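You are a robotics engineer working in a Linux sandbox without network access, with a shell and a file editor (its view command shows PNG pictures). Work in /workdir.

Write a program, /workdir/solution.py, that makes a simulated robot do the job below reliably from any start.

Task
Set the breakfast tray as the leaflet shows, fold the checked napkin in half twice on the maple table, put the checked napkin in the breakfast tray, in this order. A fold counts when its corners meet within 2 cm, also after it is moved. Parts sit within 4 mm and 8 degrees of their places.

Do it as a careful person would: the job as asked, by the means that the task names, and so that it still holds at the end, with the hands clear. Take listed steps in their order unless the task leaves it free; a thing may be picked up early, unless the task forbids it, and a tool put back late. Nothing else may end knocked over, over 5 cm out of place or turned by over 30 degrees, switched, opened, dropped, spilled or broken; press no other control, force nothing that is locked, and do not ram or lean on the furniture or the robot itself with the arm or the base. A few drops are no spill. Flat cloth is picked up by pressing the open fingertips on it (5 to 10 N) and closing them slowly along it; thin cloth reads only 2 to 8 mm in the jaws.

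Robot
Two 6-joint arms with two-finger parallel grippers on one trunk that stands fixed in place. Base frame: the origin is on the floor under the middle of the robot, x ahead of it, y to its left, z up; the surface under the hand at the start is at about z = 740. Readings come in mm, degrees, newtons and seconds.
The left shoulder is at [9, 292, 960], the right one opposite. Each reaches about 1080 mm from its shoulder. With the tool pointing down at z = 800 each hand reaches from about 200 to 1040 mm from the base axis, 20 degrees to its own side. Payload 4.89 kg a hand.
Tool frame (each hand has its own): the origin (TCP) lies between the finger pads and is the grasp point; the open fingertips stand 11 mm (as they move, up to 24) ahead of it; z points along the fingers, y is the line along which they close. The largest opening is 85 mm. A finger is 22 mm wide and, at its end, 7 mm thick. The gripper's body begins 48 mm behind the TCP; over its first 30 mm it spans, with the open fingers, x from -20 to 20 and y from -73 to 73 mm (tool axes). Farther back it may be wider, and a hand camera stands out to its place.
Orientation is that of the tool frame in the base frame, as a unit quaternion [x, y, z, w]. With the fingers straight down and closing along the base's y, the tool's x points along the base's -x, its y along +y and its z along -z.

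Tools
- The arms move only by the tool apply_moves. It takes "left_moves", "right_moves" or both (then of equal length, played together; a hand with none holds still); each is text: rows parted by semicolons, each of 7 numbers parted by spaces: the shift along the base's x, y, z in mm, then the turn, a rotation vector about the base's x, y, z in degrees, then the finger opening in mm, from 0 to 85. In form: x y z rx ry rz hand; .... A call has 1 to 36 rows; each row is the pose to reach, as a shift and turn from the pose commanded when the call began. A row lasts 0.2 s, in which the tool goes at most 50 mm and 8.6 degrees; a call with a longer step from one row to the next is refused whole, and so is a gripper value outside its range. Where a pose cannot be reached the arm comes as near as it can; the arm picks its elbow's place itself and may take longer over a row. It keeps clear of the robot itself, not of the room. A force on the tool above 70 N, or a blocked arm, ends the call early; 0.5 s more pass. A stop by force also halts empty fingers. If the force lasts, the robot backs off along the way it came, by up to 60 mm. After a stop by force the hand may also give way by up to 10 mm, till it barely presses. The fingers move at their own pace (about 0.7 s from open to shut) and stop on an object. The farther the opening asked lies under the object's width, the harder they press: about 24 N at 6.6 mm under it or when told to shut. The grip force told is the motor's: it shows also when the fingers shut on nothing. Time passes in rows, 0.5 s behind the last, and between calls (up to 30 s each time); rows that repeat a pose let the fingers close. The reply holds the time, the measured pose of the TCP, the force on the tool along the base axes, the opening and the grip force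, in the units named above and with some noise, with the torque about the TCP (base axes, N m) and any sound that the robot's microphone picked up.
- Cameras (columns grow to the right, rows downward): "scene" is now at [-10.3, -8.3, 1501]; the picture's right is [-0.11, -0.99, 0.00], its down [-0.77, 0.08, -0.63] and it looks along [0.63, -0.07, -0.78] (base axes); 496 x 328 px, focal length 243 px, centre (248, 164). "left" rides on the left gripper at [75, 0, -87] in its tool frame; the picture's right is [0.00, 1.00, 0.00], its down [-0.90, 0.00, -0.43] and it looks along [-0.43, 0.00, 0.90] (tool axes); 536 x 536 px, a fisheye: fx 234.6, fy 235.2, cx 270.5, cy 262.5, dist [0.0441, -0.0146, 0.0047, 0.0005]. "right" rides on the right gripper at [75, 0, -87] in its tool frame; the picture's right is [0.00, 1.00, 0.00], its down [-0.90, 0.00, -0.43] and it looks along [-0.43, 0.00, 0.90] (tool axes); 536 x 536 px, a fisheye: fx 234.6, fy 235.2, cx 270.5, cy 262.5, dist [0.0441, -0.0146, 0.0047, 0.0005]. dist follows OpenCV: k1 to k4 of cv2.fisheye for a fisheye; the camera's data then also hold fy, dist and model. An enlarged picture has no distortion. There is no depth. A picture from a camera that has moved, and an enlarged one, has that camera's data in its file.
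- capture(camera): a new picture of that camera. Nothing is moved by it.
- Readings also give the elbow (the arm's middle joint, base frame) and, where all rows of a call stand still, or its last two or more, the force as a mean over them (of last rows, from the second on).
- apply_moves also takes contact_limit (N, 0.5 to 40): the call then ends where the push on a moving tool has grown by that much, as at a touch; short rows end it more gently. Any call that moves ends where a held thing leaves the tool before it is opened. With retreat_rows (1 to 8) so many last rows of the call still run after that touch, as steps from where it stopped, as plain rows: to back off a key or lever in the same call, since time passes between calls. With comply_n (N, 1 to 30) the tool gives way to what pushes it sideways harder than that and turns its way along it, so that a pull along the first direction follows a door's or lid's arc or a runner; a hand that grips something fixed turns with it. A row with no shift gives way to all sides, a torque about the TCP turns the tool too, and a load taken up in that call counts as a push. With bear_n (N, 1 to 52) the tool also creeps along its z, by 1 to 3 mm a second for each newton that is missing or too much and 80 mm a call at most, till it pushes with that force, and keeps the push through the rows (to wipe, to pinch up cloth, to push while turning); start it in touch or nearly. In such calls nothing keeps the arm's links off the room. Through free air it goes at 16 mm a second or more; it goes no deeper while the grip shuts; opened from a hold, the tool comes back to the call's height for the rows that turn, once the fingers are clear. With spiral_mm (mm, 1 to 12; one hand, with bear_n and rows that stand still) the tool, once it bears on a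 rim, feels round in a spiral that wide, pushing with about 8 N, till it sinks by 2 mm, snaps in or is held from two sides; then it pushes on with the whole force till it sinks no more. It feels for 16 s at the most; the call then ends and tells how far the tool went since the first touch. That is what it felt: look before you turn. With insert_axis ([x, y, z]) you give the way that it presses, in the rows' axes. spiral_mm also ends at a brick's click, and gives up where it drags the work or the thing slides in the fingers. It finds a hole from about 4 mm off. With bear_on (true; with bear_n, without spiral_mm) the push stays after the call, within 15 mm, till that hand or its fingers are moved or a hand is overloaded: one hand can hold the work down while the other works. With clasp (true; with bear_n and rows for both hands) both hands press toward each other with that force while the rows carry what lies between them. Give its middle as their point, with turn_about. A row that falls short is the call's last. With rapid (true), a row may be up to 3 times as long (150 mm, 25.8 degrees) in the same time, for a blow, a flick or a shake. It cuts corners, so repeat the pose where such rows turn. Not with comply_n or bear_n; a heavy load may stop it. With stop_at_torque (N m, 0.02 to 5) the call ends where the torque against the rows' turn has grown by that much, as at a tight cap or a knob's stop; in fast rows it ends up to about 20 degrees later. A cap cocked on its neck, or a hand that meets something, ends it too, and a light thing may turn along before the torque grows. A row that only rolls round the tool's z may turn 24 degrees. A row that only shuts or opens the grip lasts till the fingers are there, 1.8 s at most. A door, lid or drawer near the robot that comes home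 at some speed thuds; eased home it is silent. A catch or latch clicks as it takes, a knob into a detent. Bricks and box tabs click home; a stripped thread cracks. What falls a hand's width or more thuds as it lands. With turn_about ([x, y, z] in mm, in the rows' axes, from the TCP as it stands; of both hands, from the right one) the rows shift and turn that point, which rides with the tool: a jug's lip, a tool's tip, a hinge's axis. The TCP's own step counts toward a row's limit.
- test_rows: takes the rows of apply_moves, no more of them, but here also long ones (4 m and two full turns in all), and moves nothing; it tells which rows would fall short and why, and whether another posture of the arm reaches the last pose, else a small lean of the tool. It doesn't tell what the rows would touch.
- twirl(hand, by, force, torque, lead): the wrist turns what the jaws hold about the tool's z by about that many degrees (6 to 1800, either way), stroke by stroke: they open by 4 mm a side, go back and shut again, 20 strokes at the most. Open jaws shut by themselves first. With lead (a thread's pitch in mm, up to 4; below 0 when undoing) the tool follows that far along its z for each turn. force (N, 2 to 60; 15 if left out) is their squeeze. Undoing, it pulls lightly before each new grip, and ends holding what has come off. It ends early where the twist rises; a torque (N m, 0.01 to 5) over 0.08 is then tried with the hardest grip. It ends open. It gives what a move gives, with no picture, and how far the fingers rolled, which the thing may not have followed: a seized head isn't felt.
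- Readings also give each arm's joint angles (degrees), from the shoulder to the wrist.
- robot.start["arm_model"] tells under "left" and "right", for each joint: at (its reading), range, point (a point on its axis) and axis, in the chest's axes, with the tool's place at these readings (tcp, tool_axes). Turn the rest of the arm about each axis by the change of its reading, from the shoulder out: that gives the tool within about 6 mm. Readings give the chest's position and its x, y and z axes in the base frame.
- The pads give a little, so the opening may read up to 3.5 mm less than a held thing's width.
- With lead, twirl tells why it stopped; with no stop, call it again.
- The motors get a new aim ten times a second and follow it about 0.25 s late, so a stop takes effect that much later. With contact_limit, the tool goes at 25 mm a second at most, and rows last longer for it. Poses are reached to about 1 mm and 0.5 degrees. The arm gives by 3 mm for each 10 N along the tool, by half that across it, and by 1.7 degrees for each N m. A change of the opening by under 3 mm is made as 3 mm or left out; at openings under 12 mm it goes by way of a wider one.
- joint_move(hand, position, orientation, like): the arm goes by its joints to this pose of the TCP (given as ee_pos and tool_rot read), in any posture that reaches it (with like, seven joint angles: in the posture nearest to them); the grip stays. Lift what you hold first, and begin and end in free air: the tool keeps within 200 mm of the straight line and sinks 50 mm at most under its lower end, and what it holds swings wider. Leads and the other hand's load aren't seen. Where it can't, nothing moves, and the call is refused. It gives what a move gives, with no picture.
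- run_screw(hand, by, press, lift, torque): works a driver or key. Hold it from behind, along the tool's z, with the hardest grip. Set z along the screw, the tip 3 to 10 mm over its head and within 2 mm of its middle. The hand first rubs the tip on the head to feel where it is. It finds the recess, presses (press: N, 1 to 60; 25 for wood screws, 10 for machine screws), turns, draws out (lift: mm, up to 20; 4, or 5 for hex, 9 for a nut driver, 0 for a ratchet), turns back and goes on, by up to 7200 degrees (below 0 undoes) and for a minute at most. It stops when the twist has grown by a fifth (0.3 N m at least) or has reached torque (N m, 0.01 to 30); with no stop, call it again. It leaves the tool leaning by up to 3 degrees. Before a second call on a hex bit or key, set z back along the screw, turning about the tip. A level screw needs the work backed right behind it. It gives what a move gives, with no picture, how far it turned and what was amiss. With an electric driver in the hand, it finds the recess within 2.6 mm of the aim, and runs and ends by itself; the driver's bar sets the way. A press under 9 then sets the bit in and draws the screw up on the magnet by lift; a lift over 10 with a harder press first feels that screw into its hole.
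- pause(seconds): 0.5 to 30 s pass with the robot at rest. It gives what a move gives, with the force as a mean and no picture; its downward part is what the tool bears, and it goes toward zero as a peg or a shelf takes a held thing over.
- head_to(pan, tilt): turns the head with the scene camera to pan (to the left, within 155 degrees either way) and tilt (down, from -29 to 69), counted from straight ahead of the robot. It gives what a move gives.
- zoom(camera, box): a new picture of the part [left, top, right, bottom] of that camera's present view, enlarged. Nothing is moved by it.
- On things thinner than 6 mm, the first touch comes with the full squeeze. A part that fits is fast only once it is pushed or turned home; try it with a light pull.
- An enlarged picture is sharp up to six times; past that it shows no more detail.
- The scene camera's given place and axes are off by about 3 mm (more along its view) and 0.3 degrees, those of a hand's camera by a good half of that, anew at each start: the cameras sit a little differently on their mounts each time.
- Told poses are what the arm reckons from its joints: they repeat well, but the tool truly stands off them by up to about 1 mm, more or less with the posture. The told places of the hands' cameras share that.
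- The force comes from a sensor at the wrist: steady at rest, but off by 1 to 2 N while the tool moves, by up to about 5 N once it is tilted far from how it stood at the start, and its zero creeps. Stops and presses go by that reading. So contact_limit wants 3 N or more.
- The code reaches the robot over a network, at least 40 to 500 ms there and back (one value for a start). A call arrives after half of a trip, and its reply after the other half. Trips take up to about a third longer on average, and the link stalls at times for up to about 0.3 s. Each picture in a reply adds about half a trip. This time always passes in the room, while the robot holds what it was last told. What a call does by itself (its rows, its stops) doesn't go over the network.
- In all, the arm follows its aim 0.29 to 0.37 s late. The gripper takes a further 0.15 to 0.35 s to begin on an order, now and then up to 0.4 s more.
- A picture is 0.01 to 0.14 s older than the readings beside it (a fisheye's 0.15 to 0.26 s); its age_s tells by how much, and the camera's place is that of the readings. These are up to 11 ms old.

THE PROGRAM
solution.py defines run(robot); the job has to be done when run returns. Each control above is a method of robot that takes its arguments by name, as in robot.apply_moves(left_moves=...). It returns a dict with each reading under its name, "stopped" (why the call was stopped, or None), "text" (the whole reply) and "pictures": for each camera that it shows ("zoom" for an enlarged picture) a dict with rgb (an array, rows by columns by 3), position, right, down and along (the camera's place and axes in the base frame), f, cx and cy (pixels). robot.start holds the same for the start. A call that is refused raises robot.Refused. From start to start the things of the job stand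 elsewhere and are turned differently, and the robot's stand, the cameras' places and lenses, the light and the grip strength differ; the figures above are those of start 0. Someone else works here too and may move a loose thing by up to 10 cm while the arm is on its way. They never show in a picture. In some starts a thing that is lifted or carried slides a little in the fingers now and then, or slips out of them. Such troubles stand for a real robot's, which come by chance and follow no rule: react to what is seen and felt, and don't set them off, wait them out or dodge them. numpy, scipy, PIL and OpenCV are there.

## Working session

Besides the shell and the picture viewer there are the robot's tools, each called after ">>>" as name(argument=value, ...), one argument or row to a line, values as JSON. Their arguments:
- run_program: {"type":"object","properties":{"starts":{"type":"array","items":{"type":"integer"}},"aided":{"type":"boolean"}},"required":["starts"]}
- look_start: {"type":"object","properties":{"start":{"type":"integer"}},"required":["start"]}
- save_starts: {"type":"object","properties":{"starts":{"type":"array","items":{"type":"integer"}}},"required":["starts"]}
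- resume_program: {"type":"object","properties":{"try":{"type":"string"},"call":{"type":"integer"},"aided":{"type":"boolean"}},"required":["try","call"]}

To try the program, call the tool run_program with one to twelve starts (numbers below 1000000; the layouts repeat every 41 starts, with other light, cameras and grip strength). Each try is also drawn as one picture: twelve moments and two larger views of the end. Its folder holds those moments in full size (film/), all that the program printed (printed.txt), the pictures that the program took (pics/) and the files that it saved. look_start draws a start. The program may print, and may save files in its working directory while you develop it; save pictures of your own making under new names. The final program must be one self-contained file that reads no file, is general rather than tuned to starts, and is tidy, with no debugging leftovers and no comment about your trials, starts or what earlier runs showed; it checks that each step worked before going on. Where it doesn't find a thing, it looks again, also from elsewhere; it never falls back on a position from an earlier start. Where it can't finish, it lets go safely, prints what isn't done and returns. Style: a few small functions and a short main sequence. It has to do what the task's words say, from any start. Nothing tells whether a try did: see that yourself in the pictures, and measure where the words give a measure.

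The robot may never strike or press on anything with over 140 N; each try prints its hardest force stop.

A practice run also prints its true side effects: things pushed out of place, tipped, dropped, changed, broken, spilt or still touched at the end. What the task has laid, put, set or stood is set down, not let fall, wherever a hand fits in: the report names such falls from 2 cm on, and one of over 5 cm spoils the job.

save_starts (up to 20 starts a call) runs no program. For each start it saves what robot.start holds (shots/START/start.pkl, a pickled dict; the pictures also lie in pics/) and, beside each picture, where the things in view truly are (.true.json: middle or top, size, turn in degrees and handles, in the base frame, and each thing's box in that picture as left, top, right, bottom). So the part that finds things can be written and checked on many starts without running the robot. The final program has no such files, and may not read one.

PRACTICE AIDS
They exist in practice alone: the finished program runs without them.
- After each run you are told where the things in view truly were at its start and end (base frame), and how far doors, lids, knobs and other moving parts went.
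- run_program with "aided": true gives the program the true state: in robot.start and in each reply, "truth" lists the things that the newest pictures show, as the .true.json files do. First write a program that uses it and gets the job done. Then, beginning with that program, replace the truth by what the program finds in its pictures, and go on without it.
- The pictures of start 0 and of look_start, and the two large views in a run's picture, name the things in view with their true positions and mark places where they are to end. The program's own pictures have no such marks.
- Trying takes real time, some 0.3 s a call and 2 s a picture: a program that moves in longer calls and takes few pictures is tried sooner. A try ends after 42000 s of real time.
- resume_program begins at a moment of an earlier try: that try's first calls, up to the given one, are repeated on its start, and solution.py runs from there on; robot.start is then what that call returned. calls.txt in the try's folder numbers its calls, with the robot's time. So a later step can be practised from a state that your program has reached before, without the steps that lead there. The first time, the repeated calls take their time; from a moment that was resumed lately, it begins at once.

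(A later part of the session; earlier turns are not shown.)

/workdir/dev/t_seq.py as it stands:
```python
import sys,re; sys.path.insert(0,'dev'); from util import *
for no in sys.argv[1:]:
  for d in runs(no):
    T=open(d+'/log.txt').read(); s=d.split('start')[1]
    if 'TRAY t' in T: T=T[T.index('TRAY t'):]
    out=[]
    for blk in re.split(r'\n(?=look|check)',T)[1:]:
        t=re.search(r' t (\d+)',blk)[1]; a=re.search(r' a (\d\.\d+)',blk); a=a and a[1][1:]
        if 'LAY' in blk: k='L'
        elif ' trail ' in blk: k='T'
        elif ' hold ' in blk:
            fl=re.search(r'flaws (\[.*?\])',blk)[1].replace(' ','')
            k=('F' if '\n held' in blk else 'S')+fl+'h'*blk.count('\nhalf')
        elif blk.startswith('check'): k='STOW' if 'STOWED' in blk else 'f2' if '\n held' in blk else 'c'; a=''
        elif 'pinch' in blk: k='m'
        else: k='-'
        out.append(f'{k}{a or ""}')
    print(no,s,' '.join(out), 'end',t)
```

>>> run_program(
  starts=[19,21,23,24,26,27,28,30,31,32,34,35],
  aided=true,
)

```text
start 19: the program ran to its end; ended at 1232 s after 880 calls; force stops 0; side effects: none; picture: runs/030_start19/film.png
truly, at the start (base frame, mm): breakfast tray middle [694.0, -445.0, 751.0], turned -141.0 degrees; egg cup middle [719.0, 133.0, 766.0], turned -82.0 degrees; boiled egg middle [828.0, 149.0, 772.0], turned -82.0 degrees; egg cup middle [730.0, 54.0, 766.0], turned -82.0 degrees; boiled egg middle [839.0, 70.0, 772.0], turned -82.0 degrees; small salt shaker middle [646.0, 42.0, 772.0], turned -82.0 degrees; small pepper shaker middle [635.0, 122.0, 772.0], turned -82.0 degrees; checked napkin middle [778.0, -220.0, 763.0], its own corners [[839.0, -184.0, 753.0], [812.0, -291.0, 741.0], [823.0, -309.0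, 741.0], [677.0, -196.0, 741.0]], 23% lying open; maple table top [722.0, -90.0, 740.0], turned -90.0 degrees; breakfast tray top [670.0, -415.0, 745.0], turned -141.0 degrees; grey side tray middle [739.0, 136.0, 749.0], turned -82.0 degrees; small white wash tub middle [707.0, 435.0, 782.0], turned -90.0 degrees; teal t-shirt middle [705.0, 450.0, 777.0], its own corners (two of the hem, then the upper outer ends) [[623.0, 440.0, 746.0], [693.0, 454.0, 745.0], [752.0, 352.0, 745.0], [647.0, 524.0, 745.0]], the middle of its top edge [794.0, 424.0, 746.0], 20% lying open
truly, at the end (base frame, mm): breakfast tray middle [694.0, -445.0, 751.0], turned -141.0 degrees; egg cup middle [789.0, -526.0, 767.0], turned -129.0 degrees; boiled egg middle [790.0, -524.0, 797.0], turned -124.0 degrees; egg cup middle [840.0, -484.0, 767.0], turned -122.0 degrees; boiled egg middle [842.0, -486.0, 797.0], turned -60.0 degrees; small salt shaker middle [741.0, -564.0, 773.0], turned 58.0 degrees; small pepper shaker middle [697.0, -599.0, 773.0], turned -132.0 degrees; checked napkin middle [665.0, -397.0, 749.0], its own corners [[573.0, -405.0, 749.0], [574.0, -404.0, 748.0], [565.0, -385.0, 748.0], [562.0, -388.0, 749.0]], 27% lying open; maple table top [722.0, -90.0, 740.0], turned -90.0 degrees; breakfast tray top [670.0, -415.0, 745.0], turned -141.0 degrees; teal t-shirt middle [705.0, 450.0, 777.0], its own corners (two of the hem, then the upper outer ends) [[623.0, 440.0, 746.0], [693.0, 454.0, 745.0], [752.0, 352.0, 745.0], [647.0, 524.0, 745.0]], the middle of its top edge [794.0, 424.0, 746.0], 20% lying open; small white wash tub middle [707.0, 435.0, 782.0], turned -90.0 degrees
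truly, parts that move: trash can lid turns from 0 (shut) to 94 (open) degrees: -0 at the start, -0 to -0 on the way, -0 at the end

start 21: the program ran to its end; ended at 478 s after 342 calls; force stops 0; side effects: none; picture: runs/030_start21/film.png
truly, at the start (base frame, mm): breakfast tray middle [691.0, -414.0, 751.0], turned -95.0 degrees; egg cup middle [737.0, 130.0, 766.0], turned -90.0 degrees; boiled egg middle [847.0, 131.0, 772.0], turned -90.0 degrees; egg cup middle [737.0, 50.0, 766.0], turned -90.0 degrees; boiled egg middle [847.0, 51.0, 772.0], turned -90.0 degrees; small salt shaker middle [652.0, 50.0, 772.0], turned -90.0 degrees; small pepper shaker middle [652.0, 130.0, 772.0], turned -90.0 degrees; checked napkin middle [774.0, -222.0, 764.0], its own corners [[820.0, -161.0, 746.0], [806.0, -273.0, 741.0], [820.0, -285.0, 741.0], [684.0, -177.0, 741.0]], 20% lying open; maple table top [722.0, -90.0, 740.0], turned -90.0 degrees; breakfast tray top [652.0, -411.0, 745.0], turned -95.0 degrees; grey side tray middle [757.0, 130.0, 749.0], turned -90.0 degrees
truly, at the end (base frame, mm): breakfast tray middle [691.0, -414.0, 751.0], turned -95.0 degrees; egg cup middle [813.0, -401.0, 767.0], turned -89.0 degrees; boiled egg middle [814.0, -399.0, 797.0], turned -83.0 degrees; egg cup middle [819.0, -335.0, 767.0], turned -84.0 degrees; boiled egg middle [817.0, -337.0, 797.0], turned -79.0 degrees; small salt shaker middle [808.0, -462.0, 773.0], turned -88.0 degrees; small pepper shaker middle [803.0, -517.0, 773.0], turned 178.0 degrees; checked napkin middle [632.0, -403.0, 749.0], its own corners [[568.0, -485.0, 746.0], [562.0, -474.0, 749.0], [568.0, -467.0, 746.0], [569.0, -469.0, 746.0]], 26% lying open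; maple table top [722.0, -90.0, 740.0], turned -90.0 degrees; breakfast tray top [652.0, -411.0, 745.0], turned -95.0 degrees; teal t-shirt middle [705.0, 450.0, 777.0], its own corners (two of the hem, then the upper outer ends) [[623.0, 440.0, 746.0], [693.0, 454.0, 745.0], [752.0, 352.0, 745.0], [647.0, 524.0, 745.0]], the middle of its top edge [794.0, 424.0, 746.0], 20% lying open; small white wash tub middle [707.0, 435.0, 782.0], turned -90.0 degrees

start 23: the program ran to its end; ended at 1104 s after 635 calls; force stops 0; side effects: none; picture: runs/030_start23/film.png
truly, at the start (base frame, mm): breakfast tray middle [794.0, -478.0, 751.0], turned 90.0 degrees; egg cup middle [770.0, 73.0, 766.0], turned -87.0 degrees; boiled egg middle [880.0, 80.0, 772.0], turned -87.0 degrees; egg cup middle [774.0, -7.0, 766.0], turned -87.0 degrees; boiled egg middle [884.0, 0.0, 772.0], turned -87.0 degrees; small salt shaker middle [689.0, -11.0, 772.0], turned -87.0 degrees; small pepper shaker middle [685.0, 69.0, 772.0], turned -87.0 degrees; checked napkin middle [768.0, -175.0, 763.0], its own corners [[834.0, -137.0, 772.0], [792.0, -246.0, 742.0], [809.0, -256.0, 741.0], [688.0, -139.0, 741.0]], 21% lying open; maple table top [772.0, -140.0, 740.0], turned -90.0 degrees; breakfast tray top [833.0, -478.0, 745.0], turned 90.0 degrees; teal t-shirt middle [756.0, 399.0, 777.0], its own corners (two of the hem, then the upper outer ends) [[673.0, 390.0, 746.0], [743.0, 404.0, 745.0], [802.0, 302.0, 745.0], [697.0, 474.0, 745.0]], the middle of its top edge [844.0, 373.0, 746.0], 20% lying open; small white wash tub middle [757.0, 385.0, 782.0], turned -90.0 degrees
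truly, at the end (base frame, mm): breakfast tray middle [794.0, -478.0, 751.0], turned 90.0 degrees; egg cup middle [673.0, -502.0, 767.0], turned 172.0 degrees; boiled egg middle [670.0, -503.0, 797.0], turned -162.0 degrees; egg cup middle [674.0, -568.0, 767.0], turned -161.0 degrees; boiled egg middle [676.0, -567.0, 797.0], turned -125.0 degrees; small salt shaker middle [672.0, -440.0, 773.0], turned -169.0 degrees; small pepper shaker middle [672.0, -384.0, 773.0], turned -81.0 degrees; checked napkin middle [544.0, 125.0, 747.0], its own corners [[419.0, 260.0, 741.0], [585.0, 178.0, 748.0], [602.0, -1.0, 741.0], [424.0, -13.0, 741.0]], 70% lying open; maple table top [772.0, -140.0, 740.0], turned -90.0 degrees; breakfast tray top [833.0, -478.0, 745.0], turned 90.0 degrees

start 24: the program ran to its end; ended at 1050 s after 737 calls; force stops 0; side effects: none; picture: runs/030_start24/film.png
truly, at the start (base frame, mm): breakfast tray middle [690.0, -399.0, 751.0], turned -98.0 degrees; egg cup middle [710.0, 167.0, 766.0], turned -91.0 degrees; boiled egg middle [820.0, 166.0, 772.0], turned -91.0 degrees; egg cup middle [709.0, 87.0, 766.0], turned -91.0 degrees; boiled egg middle [819.0, 86.0, 772.0], turned -91.0 degrees; small salt shaker middle [624.0, 88.0, 772.0], turned -91.0 degrees; small pepper shaker middle [625.0, 168.0, 772.0], turned -91.0 degrees; checked napkin middle [781.0, -229.0, 765.0], its own corners [[830.0, -170.0, 742.0], [820.0, -281.0, 741.0], [819.0, -275.0, 761.0], [674.0, -195.0, 741.0]], 21% lying open; maple table top [722.0, -90.0, 740.0], turned -90.0 degrees; breakfast tray top [652.0, -394.0, 745.0], turned -98.0 degrees; grey side tray middle [730.0, 166.0, 749.0], turned -91.0 degrees
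truly, at the end (base frame, mm): breakfast tray middle [691.0, -400.0, 751.0], turned -98.0 degrees; egg cup middle [814.0, -395.0, 767.0], turned -97.0 degrees; boiled egg middle [812.0, -397.0, 797.0], turned -92.0 degrees; egg cup middle [824.0, -328.0, 767.0], turned -96.0 degrees; boiled egg middle [826.0, -327.0, 797.0], turned -89.0 degrees; small salt shaker middle [805.0, -455.0, 773.0], turned -96.0 degrees; small pepper shaker middle [658.0, 53.0, 759.0], turned 110.0 degrees; checked napkin middle [635.0, -379.0, 748.0], its own corners [[560.0, -444.0, 750.0], [563.0, -444.0, 746.0], [568.0, -441.0, 746.0], [565.0, -438.0, 746.0]], 26% lying open; maple table top [722.0, -90.0, 740.0], turned -90.0 degrees; breakfast tray top [652.0, -394.0, 745.0], turned -98.0 degrees; teal t-shirt middle [706.0, 449.0, 777.0], its own corners (two of the hem, then the upper outer ends) [[623.0, 440.0, 746.0], [693.0, 454.0, 745.0], [752.0, 352.0, 745.0], [647.0, 524.0, 745.0]], the middle of its top edge [794.0, 424.0, 746.0], 20% lying open; small white wash tub middle [707.0, 435.0, 782.0], turned -90.0 degrees

start 26: the program ran to its end; ended at 1023 s after 730 calls; force stops 0; side effects: none; picture: runs/030_start26/film.png
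truly, at the start (base frame, mm): breakfast tray middle [693.0, -428.0, 751.0], turned -97.0 degrees; egg cup middle [713.0, 170.0, 766.0], turned -85.0 degrees; boiled egg middle [823.0, 181.0, 772.0], turned -85.0 degrees; egg cup middle [720.0, 90.0, 766.0], turned -85.0 degrees; boiled egg middle [830.0, 101.0, 772.0], turned -85.0 degrees; small salt shaker middle [636.0, 83.0, 772.0], turned -85.0 degrees; small pepper shaker middle [629.0, 162.0, 772.0], turned -85.0 degrees; checked napkin middle [760.0, -118.0, 760.0], its own corners [[830.0, -86.0, 748.0], [794.0, -176.0, 741.0], [808.0, -188.0, 741.0], [671.0, -106.0, 741.0]], 21% lying open; maple table top [722.0, -40.0, 740.0], turned -90.0 degrees; breakfast tray top [654.0, -424.0, 745.0], turned -97.0 degrees; grey side tray middle [733.0, 171.0, 749.0], turned -85.0 degrees
truly, at the end (base frame, mm): breakfast tray middle [693.0, -428.0, 751.0], turned -97.0 degrees; egg cup middle [817.0, -418.0, 767.0], turned -89.0 degrees; boiled egg middle [817.0, -417.0, 797.0], turned -75.0 degrees; egg cup middle [824.0, -354.0, 767.0], turned -81.0 degrees; boiled egg middle [826.0, -355.0, 797.0], turned -83.0 degrees; small salt shaker middle [810.0, -480.0, 773.0], turned -87.0 degrees; small pepper shaker middle [802.0, -534.0, 773.0], turned 73.0 degrees; checked napkin middle [636.0, -418.0, 749.0], its own corners [[559.0, -489.0, 746.0], [568.0, -476.0, 750.0], [572.0, -478.0, 749.0], [573.0, -471.0, 746.0]], 27% lying open; maple table top [722.0, -40.0, 740.0], turned -90.0 degrees; breakfast tray top [654.0, -424.0, 745.0], turned -97.0 degrees; teal t-shirt middle [705.0, 500.0, 777.0], its own corners (two of the hem, then the upper outer ends) [[623.0, 490.0, 746.0], [693.0, 504.0, 745.0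], [752.0, 402.0, 745.0], [647.0, 574.0, 745.0]], the middle of its top edge [794.0, 474.0, 746.0], 20% lying open; small white wash tub middle [707.0, 485.0, 782.0], turned -90.0 degrees
truly, parts that move: trash can lid turns from 0 (shut) to 94 (open) degrees: -0 at the start, -0 to -0 on the way, -0 at the end

start 27: the program ran to its end; ended at 598 s after 396 calls; force stops 0; side effects: none; picture: runs/030_start27/film.png
truly, at the start (base frame, mm): breakfast tray middle [690.0, -444.0, 751.0], turned -55.0 degrees; egg cup middle [713.0, 151.0, 766.0], turned -93.0 degrees; boiled egg middle [823.0, 147.0, 772.0], turned -92.0 degrees; egg cup middle [709.0, 71.0, 766.0], turned -93.0 degrees; boiled egg middle [819.0, 67.0, 772.0], turned -92.0 degrees; small salt shaker middle [624.0, 74.0, 772.0], turned -93.0 degrees; small pepper shaker middle [628.0, 154.0, 772.0], turned -93.0 degrees; checked napkin middle [757.0, -183.0, 761.0], its own corners [[827.0, -136.0, 753.0], [789.0, -247.0, 741.0], [793.0, -239.0, 742.0], [670.0, -108.0, 741.0]], 21% lying open; maple table top [722.0, -90.0, 740.0], turned -90.0 degrees; breakfast tray top [658.0, -466.0, 745.0], turned -55.0 degrees; grey side tray middle [733.0, 150.0, 749.0], turned -93.0 degrees
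truly, at the end (base frame, mm): breakfast tray middle [690.0, -444.0, 751.0], turned -55.0 degrees; egg cup middle [738.0, -302.0, 767.0], turned -146.0 degrees; boiled egg middle [740.0, -301.0, 797.0], turned -140.0 degrees; egg cup middle [775.0, -355.0, 767.0], turned -141.0 degrees; boiled egg middle [774.0, -354.0, 797.0], turned -137.0 degrees; small salt shaker middle [810.0, -405.0, 773.0], turned -144.0 degrees; small pepper shaker middle [843.0, -450.0, 773.0], turned -148.0 degrees; checked napkin middle [664.0, -441.0, 750.0], its own corners [[569.0, -440.0, 747.0], [569.0, -436.0, 749.0], [567.0, -441.0, 748.0], [586.0, -440.0, 746.0]], 26% lying open; maple table top [722.0, -90.0, 740.0], turned -90.0 degrees; breakfast tray top [658.0, -466.0, 745.0], turned -55.0 degrees; teal t-shirt middle [705.0, 450.0, 777.0], its own corners (two of the hem, then the upper outer ends) [[623.0, 440.0, 746.0], [693.0, 454.0, 745.0], [752.0, 352.0, 745.0], [647.0, 524.0, 745.0]], the middle of its top edge [794.0, 424.0, 746.0], 20% lying open; small white wash tub middle [707.0, 435.0, 782.0], turned -90.0 degrees

start 28: the program ran to its end; ended at 789 s after 422 calls; force stops 0; side effects: none; picture: runs/030_start28/film.png
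truly, at the start (base frame, mm): breakfast tray middle [773.0, -475.0, 751.0], turned 33.0 degrees; egg cup middle [764.0, 138.0, 766.0], turned -88.0 degrees; boiled egg middle [874.0, 143.0, 772.0], turned -88.0 degrees; egg cup middle [767.0, 58.0, 766.0], turned -88.0 degrees; boiled egg middle [877.0, 63.0, 772.0], turned -88.0 degrees; small salt shaker middle [682.0, 55.0, 772.0], turned -88.0 degrees; small pepper shaker middle [679.0, 135.0, 772.0], turned -88.0 degrees; checked napkin middle [755.0, -155.0, 760.0], its own corners [[816.0, -104.0, 747.0], [766.0, -208.0, 740.0], [792.0, -231.0, 741.0], [685.0, -140.0, 741.0]], 22% lying open; maple table top [772.0, -90.0, 740.0], turned -90.0 degrees; breakfast tray top [794.0, -508.0, 745.0], turned 33.0 degrees; grey side tray middle [784.0, 139.0, 749.0], turned -88.0 degrees
truly, at the end (base frame, mm): breakfast tray middle [773.0, -475.0, 751.0], turned 33.0 degrees; egg cup middle [633.0, -421.0, 767.0], turned -126.0 degrees; boiled egg middle [635.0, -420.0, 797.0], turned -120.0 degrees; egg cup middle [689.0, -386.0, 767.0], turned -119.0 degrees; boiled egg middle [687.0, -388.0, 797.0], turned -113.0 degrees; small salt shaker middle [739.0, -353.0, 773.0], turned -120.0 degrees; small pepper shaker middle [786.0, -322.0, 773.0], turned -122.0 degrees; checked napkin middle [792.0, -519.0, 748.0], its own corners [[888.0, -536.0, 746.0], [886.0, -537.0, 747.0], [888.0, -527.0, 747.0], [882.0, -525.0, 753.0]], 27% lying open; maple table top [772.0, -90.0, 740.0], turned -90.0 degrees; breakfast tray top [794.0, -508.0, 745.0], turned 33.0 degrees

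start 30: the program ran to its end; ended at 932 s after 733 calls; force stops 0; side effects: none; picture: runs/030_start30/film.png
truly, at the start (base frame, mm): breakfast tray middle [742.0, -442.0, 751.0], turned -176.0 degrees; egg cup middle [778.0, 151.0, 766.0], turned -87.0 degrees; boiled egg middle [888.0, 158.0, 772.0], turned -87.0 degrees; egg cup middle [782.0, 71.0, 766.0], turned -87.0 degrees; boiled egg middle [892.0, 78.0, 772.0], turned -87.0 degrees; small salt shaker middle [697.0, 67.0, 772.0], turned -87.0 degrees; small pepper shaker middle [693.0, 147.0, 772.0], turned -87.0 degrees; checked napkin middle [828.0, -183.0, 760.0], its own corners [[898.0, -134.0, 760.0], [850.0, -238.0, 741.0], [878.0, -249.0, 741.0], [725.0, -143.0, 741.0]], 22% lying open; maple table top [772.0, -90.0, 740.0], turned -90.0 degrees; breakfast tray top [739.0, -403.0, 745.0], turned -176.0 degrees; grey side tray middle [798.0, 152.0, 749.0], turned -87.0 degrees
truly, at the end (base frame, mm): breakfast tray middle [742.0, -442.0, 751.0], turned -176.0 degrees; egg cup middle [776.0, -561.0, 767.0], turned -52.0 degrees; boiled egg middle [778.0, -562.0, 797.0], turned -128.0 degrees; egg cup middle [840.0, -555.0, 767.0], turned -139.0 degrees; boiled egg middle [841.0, -556.0, 797.0], turned -120.0 degrees; small salt shaker middle [687.0, 27.0, 772.0], turned 17.0 degrees; small pepper shaker middle [693.0, 147.0, 772.0], turned -87.0 degrees; checked napkin middle [748.0, -385.0, 748.0], its own corners [[667.0, -327.0, 746.0], [672.0, -332.0, 749.0], [672.0, -327.0, 746.0], [667.0, -331.0, 746.0]], 26% lying open; maple table top [772.0, -90.0, 740.0], turned -90.0 degrees; breakfast tray top [739.0, -403.0, 745.0], turned -176.0 degrees
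truly, parts that move: trash can lid turns from 0 (shut) to 94 (open) degrees: -0 at the start, -0 to -0 on the way, -0 at the end

start 31: the program ran to its end; ended at 794 s after 445 calls; force stops 0; side effects: none; picture: runs/030_start31/film.png
truly, at the start (base frame, mm): breakfast tray middle [694.0, -433.0, 751.0], turned -147.0 degrees; egg cup middle [724.0, 142.0, 766.0], turned -88.0 degrees; boiled egg middle [834.0, 147.0, 772.0], turned -88.0 degrees; egg cup middle [727.0, 62.0, 766.0], turned -88.0 degrees; boiled egg middle [836.0, 67.0, 772.0], turned -88.0 degrees; small salt shaker middle [642.0, 59.0, 772.0], turned -88.0 degrees; small pepper shaker middle [639.0, 139.0, 772.0], turned -88.0 degrees; checked napkin middle [725.0, -186.0, 758.0], its own corners [[802.0, -153.0, 741.0], [762.0, -241.0, 741.0], [723.0, -300.0, 771.0], [631.0, -140.0, 741.0]], 24% lying open; maple table top [722.0, -90.0, 740.0], turned -90.0 degrees; breakfast tray top [673.0, -401.0, 745.0], turned -147.0 degrees; grey side tray middle [744.0, 142.0, 749.0], turned -88.0 degrees
truly, at the end (base frame, mm): breakfast tray middle [694.0, -433.0, 751.0], turned -147.0 degrees; egg cup middle [780.0, -522.0, 767.0], turned -138.0 degrees; boiled egg middle [782.0, -521.0, 797.0], turned -135.0 degrees; egg cup middle [836.0, -487.0, 767.0], turned -130.0 degrees; boiled egg middle [834.0, -486.0, 797.0], turned -126.0 degrees; small salt shaker middle [728.0, -556.0, 773.0], turned 49.0 degrees; small pepper shaker middle [681.0, -586.0, 773.0], turned -144.0 degrees; checked napkin middle [669.0, -381.0, 750.0], its own corners [[571.0, -375.0, 751.0], [574.0, -371.0, 752.0], [576.0, -364.0, 746.0], [578.0, -369.0, 749.0]], 26%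 lying open; maple table top [722.0, -90.0, 740.0], turned -90.0 degrees; breakfast tray top [673.0, -401.0, 745.0], turned -147.0 degrees; teal t-shirt middle [706.0, 449.0, 777.0], its own corners (two of the hem, then the upper outer ends) [[623.0, 440.0, 746.0], [693.0, 454.0, 745.0], [752.0, 352.0, 745.0], [647.0, 524.0, 745.0]], the middle of its top edge [794.0, 424.0, 746.0], 20% lying open; small white wash tub middle [707.0, 435.0, 782.0], turned -90.0 degrees

start 32: the program ran to its end; ended at 997 s after 560 calls; force stops 0; side effects: none; picture: runs/030_start32/film.png
truly, at the start (base frame, mm): breakfast tray middle [720.0, -450.0, 751.0], turned -95.0 degrees; egg cup middle [723.0, 147.0, 766.0], turned -89.0 degrees; boiled egg middle [833.0, 150.0, 772.0], turned -89.0 degrees; egg cup middle [724.0, 67.0, 766.0], turned -89.0 degrees; boiled egg middle [834.0, 70.0, 772.0], turned -89.0 degrees; small salt shaker middle [639.0, 65.0, 772.0], turned -89.0 degrees; small pepper shaker middle [638.0, 145.0, 772.0], turned -89.0 degrees; checked napkin middle [780.0, -217.0, 758.0], its own corners [[848.0, -170.0, 741.0], [801.0, -277.0, 741.0], [830.0, -291.0, 741.0], [703.0, -129.0, 741.0]], 23% lying open; maple table top [722.0, -90.0, 740.0], turned -90.0 degrees; breakfast tray top [681.0, -447.0, 745.0], turned -95.0 degrees; grey side tray middle [743.0, 147.0, 749.0], turned -89.0 degrees
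truly, at the end (base frame, mm): breakfast tray middle [720.0, -450.0, 751.0], turned -95.0 degrees; egg cup middle [843.0, -439.0, 767.0], turned -90.0 degrees; boiled egg middle [842.0, -437.0, 797.0], turned -86.0 degrees; egg cup middle [848.0, -373.0, 767.0], turned -85.0 degrees; boiled egg middle [849.0, -370.0, 797.0], turned -81.0 degrees; small salt shaker middle [837.0, -499.0, 773.0], turned -179.0 degrees; small pepper shaker middle [831.0, -555.0, 773.0], turned 177.0 degrees; checked napkin middle [485.0, 191.0, 751.0], its own corners [[421.0, 78.0, 741.0], [568.0, 287.0, 741.0], [577.0, 216.0, 755.0], [371.0, 254.0, 741.0]], 36% lying open; maple table top [722.0, -90.0, 740.0], turned -90.0 degrees; breakfast tray top [681.0, -447.0, 745.0], turned -95.0 degrees; teal t-shirt middle [705.0, 450.0, 777.0], its own corners (two of the hem, then the upper outer ends) [[623.0, 440.0, 746.0], [693.0, 454.0, 745.0], [752.0, 352.0, 745.0], [647.0, 524.0, 745.0]], the middle of its top edge [794.0, 424.0, 746.0], 20% lying open; small white wash tub middle [707.0, 435.0, 782.0], turned -90.0 degrees
truly, parts that move: trash can lid turns from 0 (shut) to 94 (open) degrees: -0 at the start, -0 to -0 on the way, -0 at the end

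start 34: the program ran to its end; ended at 615 s after 391 calls; force stops 0; side effects: none; picture: runs/030_start34/film.png
truly, at the start (base frame, mm): breakfast tray middle [802.0, -563.0, 751.0], turned 82.0 degrees; egg cup middle [737.0, 130.0, 766.0], turned -90.0 degrees; boiled egg middle [847.0, 131.0, 772.0], turned -90.0 degrees; egg cup middle [737.0, 50.0, 766.0], turned -90.0 degrees; boiled egg middle [847.0, 51.0, 772.0], turned -90.0 degrees; small salt shaker middle [652.0, 50.0, 772.0], turned -90.0 degrees; small pepper shaker middle [652.0, 130.0, 772.0], turned -90.0 degrees; checked napkin middle [778.0, -242.0, 764.0], its own corners [[830.0, -196.0, 749.0], [818.0, -310.0, 741.0], [829.0, -322.0, 741.0], [697.0, -164.0, 741.0]], 22% lying open; maple table top [722.0, -90.0, 740.0], turned -90.0 degrees; breakfast tray top [841.0, -568.0, 745.0], turned 82.0 degrees; grey side tray middle [757.0, 130.0, 749.0], turned -90.0 degrees
truly, at the end (base frame, mm): breakfast tray middle [802.0, -563.0, 751.0], turned 82.0 degrees; egg cup middle [679.0, -569.0, 767.0], turned 177.0 degrees; boiled egg middle [682.0, -570.0, 797.0], turned -179.0 degrees; egg cup middle [671.0, -634.0, 767.0], turned -178.0 degrees; boiled egg middle [673.0, -636.0, 797.0], turned -172.0 degrees; small salt shaker middle [687.0, -508.0, 773.0], turned 179.0 degrees; small pepper shaker middle [694.0, -454.0, 773.0], turned -96.0 degrees; checked napkin middle [848.0, -570.0, 750.0], its own corners [[919.0, -508.0, 746.0], [918.0, -506.0, 746.0], [924.0, -523.0, 746.0], [922.0, -521.0, 746.0]], 25% lying open; maple table top [722.0, -90.0, 740.0], turned -90.0 degrees; breakfast tray top [841.0, -568.0, 745.0], turned 82.0 degrees; teal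 t-shirt middle [705.0, 450.0, 777.0], its own corners (two of the hem, then the upper outer ends) [[623.0, 440.0, 746.0], [693.0, 454.0, 745.0], [752.0, 352.0, 745.0], [647.0, 524.0, 745.0]], the middle of its top edge [794.0, 424.0, 746.0], 20% lying open; small white wash tub middle [707.0, 435.0, 782.0], turned -90.0 degrees
truly, parts that move: trash can lid turns from 0 (shut) to 94 (open) degrees: -0 at the start, -0 to -0 on the way, -0 at the end

start 35: the program ran to its end; ended at 732 s after 446 calls; force stops 0; side effects: none; picture: runs/030_start35/film.png
truly, at the start (base frame, mm): breakfast tray middle [701.0, -580.0, 751.0], turned -105.0 degrees; egg cup middle [726.0, 97.0, 766.0], turned -90.0 degrees; boiled egg middle [836.0, 98.0, 772.0], turned -90.0 degrees; egg cup middle [725.0, 17.0, 766.0], turned -90.0 degrees; boiled egg middle [835.0, 18.0, 772.0], turned -90.0 degrees; small salt shaker middle [640.0, 17.0, 772.0], turned -90.0 degrees; small pepper shaker middle [641.0, 97.0, 772.0], turned -90.0 degrees; checked napkin middle [770.0, -253.0, 763.0], its own corners [[843.0, -221.0, 742.0], [821.0, -325.0, 742.0], [826.0, -328.0, 741.0], [674.0, -251.0, 741.0]], 23% lying open; maple table top [722.0, -140.0, 740.0], turned -90.0 degrees; breakfast tray top [664.0, -570.0, 745.0], turned -105.0 degrees; grey side tray middle [746.0, 97.0, 749.0], turned -90.0 degrees
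truly, at the end (base frame, mm): breakfast tray middle [700.0, -578.0, 751.0], turned -105.0 degrees; egg cup middle [824.0, -588.0, 767.0], turned -103.0 degrees; boiled egg middle [826.0, -586.0, 797.0], turned -96.0 degrees; egg cup middle [840.0, -523.0, 767.0], turned -96.0 degrees; boiled egg middle [841.0, -521.0, 797.0], turned -91.0 degrees; small salt shaker middle [807.0, -646.0, 773.0], turned 173.0 degrees; small pepper shaker middle [792.0, -700.0, 773.0], turned -140.0 degrees; checked napkin middle [649.0, -553.0, 749.0], its own corners [[571.0, -610.0, 746.0], [573.0, -611.0, 746.0], [573.0, -608.0, 746.0], [569.0, -595.0, 746.0]], 25% lying open; maple table top [722.0, -140.0, 740.0], turned -90.0 degrees; breakfast tray top [663.0, -568.0, 745.0], turned -105.0 degrees; teal t-shirt middle [705.0, 400.0, 777.0], its own corners (two of the hem, then the upper outer ends) [[623.0, 390.0, 746.0], [693.0, 404.0, 745.0], [752.0, 302.0, 745.0], [647.0, 474.0, 745.0]], the middle of its top edge [794.0, 374.0, 746.0], 20% lying open; small white wash tub middle [707.0, 385.0, 782.0], turned -90.0 degrees
truly, parts that move: trash can lid turns from 0 (shut) to 94 (open) degrees: -0 at the start, -0 to -0 on the way, -0 at the end
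```

```bash
cd /workdir; python dev/t_seq.py 030; python dev/t_fold1.py 030 | cut -c1-210
```

```text
030 19 S[20,20].55 T.37 T.37 -.41 L.40 L.37 S[4,2]hh.66 F[2,3]h.64 F[3,1]h.48 c L.38 L.36 L.34 T.34 S[4,20].55 F[7,2]h.62 c c f2 c c STOW end 1225
030 21 L.53 F[6,1]h.64 c c f2 c c STOW end 471
030 23 -.46 L.45 T.39 T.46 L.49 S[20,3].66 T.51 -.36 L.36 L.37 T.36 -.46 T.45 T.32 L.38 S[4,5]hh.46 L.63 S[16,3].75 S[20,3].63 S[11,3]hh.63 S[13,2].61 L.62 -.72 end 1099
030 24 -.45 S[2,2]hh.46 L.44 L.39 S[20,8].54 S[2,13].61 F[3,3]h.63 c c f2 c c c STOW end 1038
030 26 L.42 S[6,2]hh.65 S[3,10].66 F[3,3]h.67 F[3,3]h.48 L.47 S[3,4]hh.66 F[3,3]h.64 c c f2 c c c c STOW end 1016
030 27 m.42 T.41 -.57 S[2,2].57 S[14,5].58 F[3,3]h.67 c c f2 c c STOW end 589
030 28 -.42 L.41 L.67 S[2,20].68 S[5,3]hh.63 F[4,5]h.58 c c f2 c c STOW end 774
030 30 L.34 S[2,3].48 S[20,3].58 F[2,3]h.62 c c f2 c c STOW end 923
030 31 -.46 L.45 F[6,1]hh.63 c c f2 c c STOW end 780
030 32 m.34 L.35 L.32 L.42 S[3,15].77 F[3,2]h.65 c S[8,8].46 T.26 T.28 L.37 T.27 T.26 -.34 L.34 L.39 L.42 F[3,11]h.62 S[3,6]hh.46 L.39 -.36 end 992
030 34 S[2,8].56 L.52 F[5,3]h.67 c c f2 c c c c STOW end 603
030 35 -.62 S[20,2].62 F[4,2]hh.55 c c f2 c c c c STOW end 720
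030 19 [2.4,1.9]  [2,3]    seen x [-3, 0] len 291 low z [1 1] held z [98 91] flap [-12, -6] top-bot [[19,3],[14,4]] None final None
030 19 [2.4,1.9]  [2,3]    seen x [1, 3] len 289 low z [1 3] held z [93 93] flap [-9, -10] top-bot [[18,1],[14,2]] None final None
030 19 [1.9,1.9]  [7,2]    seen x [2, -4] len 290 low z [2 1] held z [90 99] flap [2, -10] top-bot [[19,5],[17,1]] None final 22
030 21 [2.0,2.4]  [6,1]    seen x [2, -9] len 291 low z [2 1] held z [93 93] flap [-9, -11] top-bot [[17,3],[15,3]] None final 18
030 24 [2.5,1.9]  [3,3]    seen x [-1, -3] len 287 low z [1 1] held z [91 91] flap [-6, -1] top-bot [[16,0],[15,-4]] None final 9
030 26 [2.2,2.2]  [3,3]    seen x [-10, -13] len 290 low z [3 5] held z [91 94] flap [-6, -9] top-bot [[16,1],[11,0]] None final None
030 26 [2.2,2.2]  [3,3]    seen x [-3, -4] len 288 low z [1 5] held z [91 95] flap [-7, -9] top-bot [[16,2],[13,-1]] None final None
030 26 [2.2,2.2]  [3,3]    seen x [-7, -14] len 285 low z [3 1] held z [93 92] flap [-8, -6] top-bot [[14,-1],[16,-1]] None final 23
030 26 [2.2,2.2]  [3,3]    seen x [-18, -13] len 136 low z [4 1] held z [144 146] flap [-12, -23] top-bot [[8,6],[2,3]] None final 23
030 27 [1.6,2.0]  [3,3]    seen x [-12, -8] len 285 low z [8 5] held z [103  90] flap [0, -5] top-bot [[10,16],[14,3]] None final 19
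030 28 [1.9,1.6]  [4,5]    seen x [0, 2] len 283 low z [1 1] held z [94 96] flap [-4, -11] top-bot [[23,1],[17,6]] None final 14
030 30 [2.0,2.0]  [2,3]    seen x [-2, -4] len 288 low z [9 1] held z [94 93] flap [-5, -7] top-bot [[18,1],[19,-4]] None final 8
030 31 [2.0,2.5]  [6,1]    seen x [1, -13] len 284 low z [1 1] held z [94 92] flap [-7, -7] top-bot [[17,-1],[16,-3]] None final 13
030 32 [1.9,1.9]  [3,2]    seen x [-2, 16] len 288 low z [1 1] held z [92 97] flap [-9, -10] top-bot [[13,5],[18,2]] None final None
030 32 [1.9,1.9]  [3,11]   seen x [-10, -7] len 280 low z [ 1 10] held z [91 92] flap [-4, -9] top-bot [[13,0],[9,-7]] None final None
030 34 [2.0,2.0]  [5,3]    seen x [-10, -10] len 289 low z [4 1] held z [92 92] flap [-5, -4] top-bot [[14,0],[16,0]] None final 18
030 35 [1.9,1.9]  [4,2]    seen x [-19, -2] len 289 low z [4 1] held z [92 93] flap [-9, -5] top-bot [[10,-1],[17,-3]] None final 16
```

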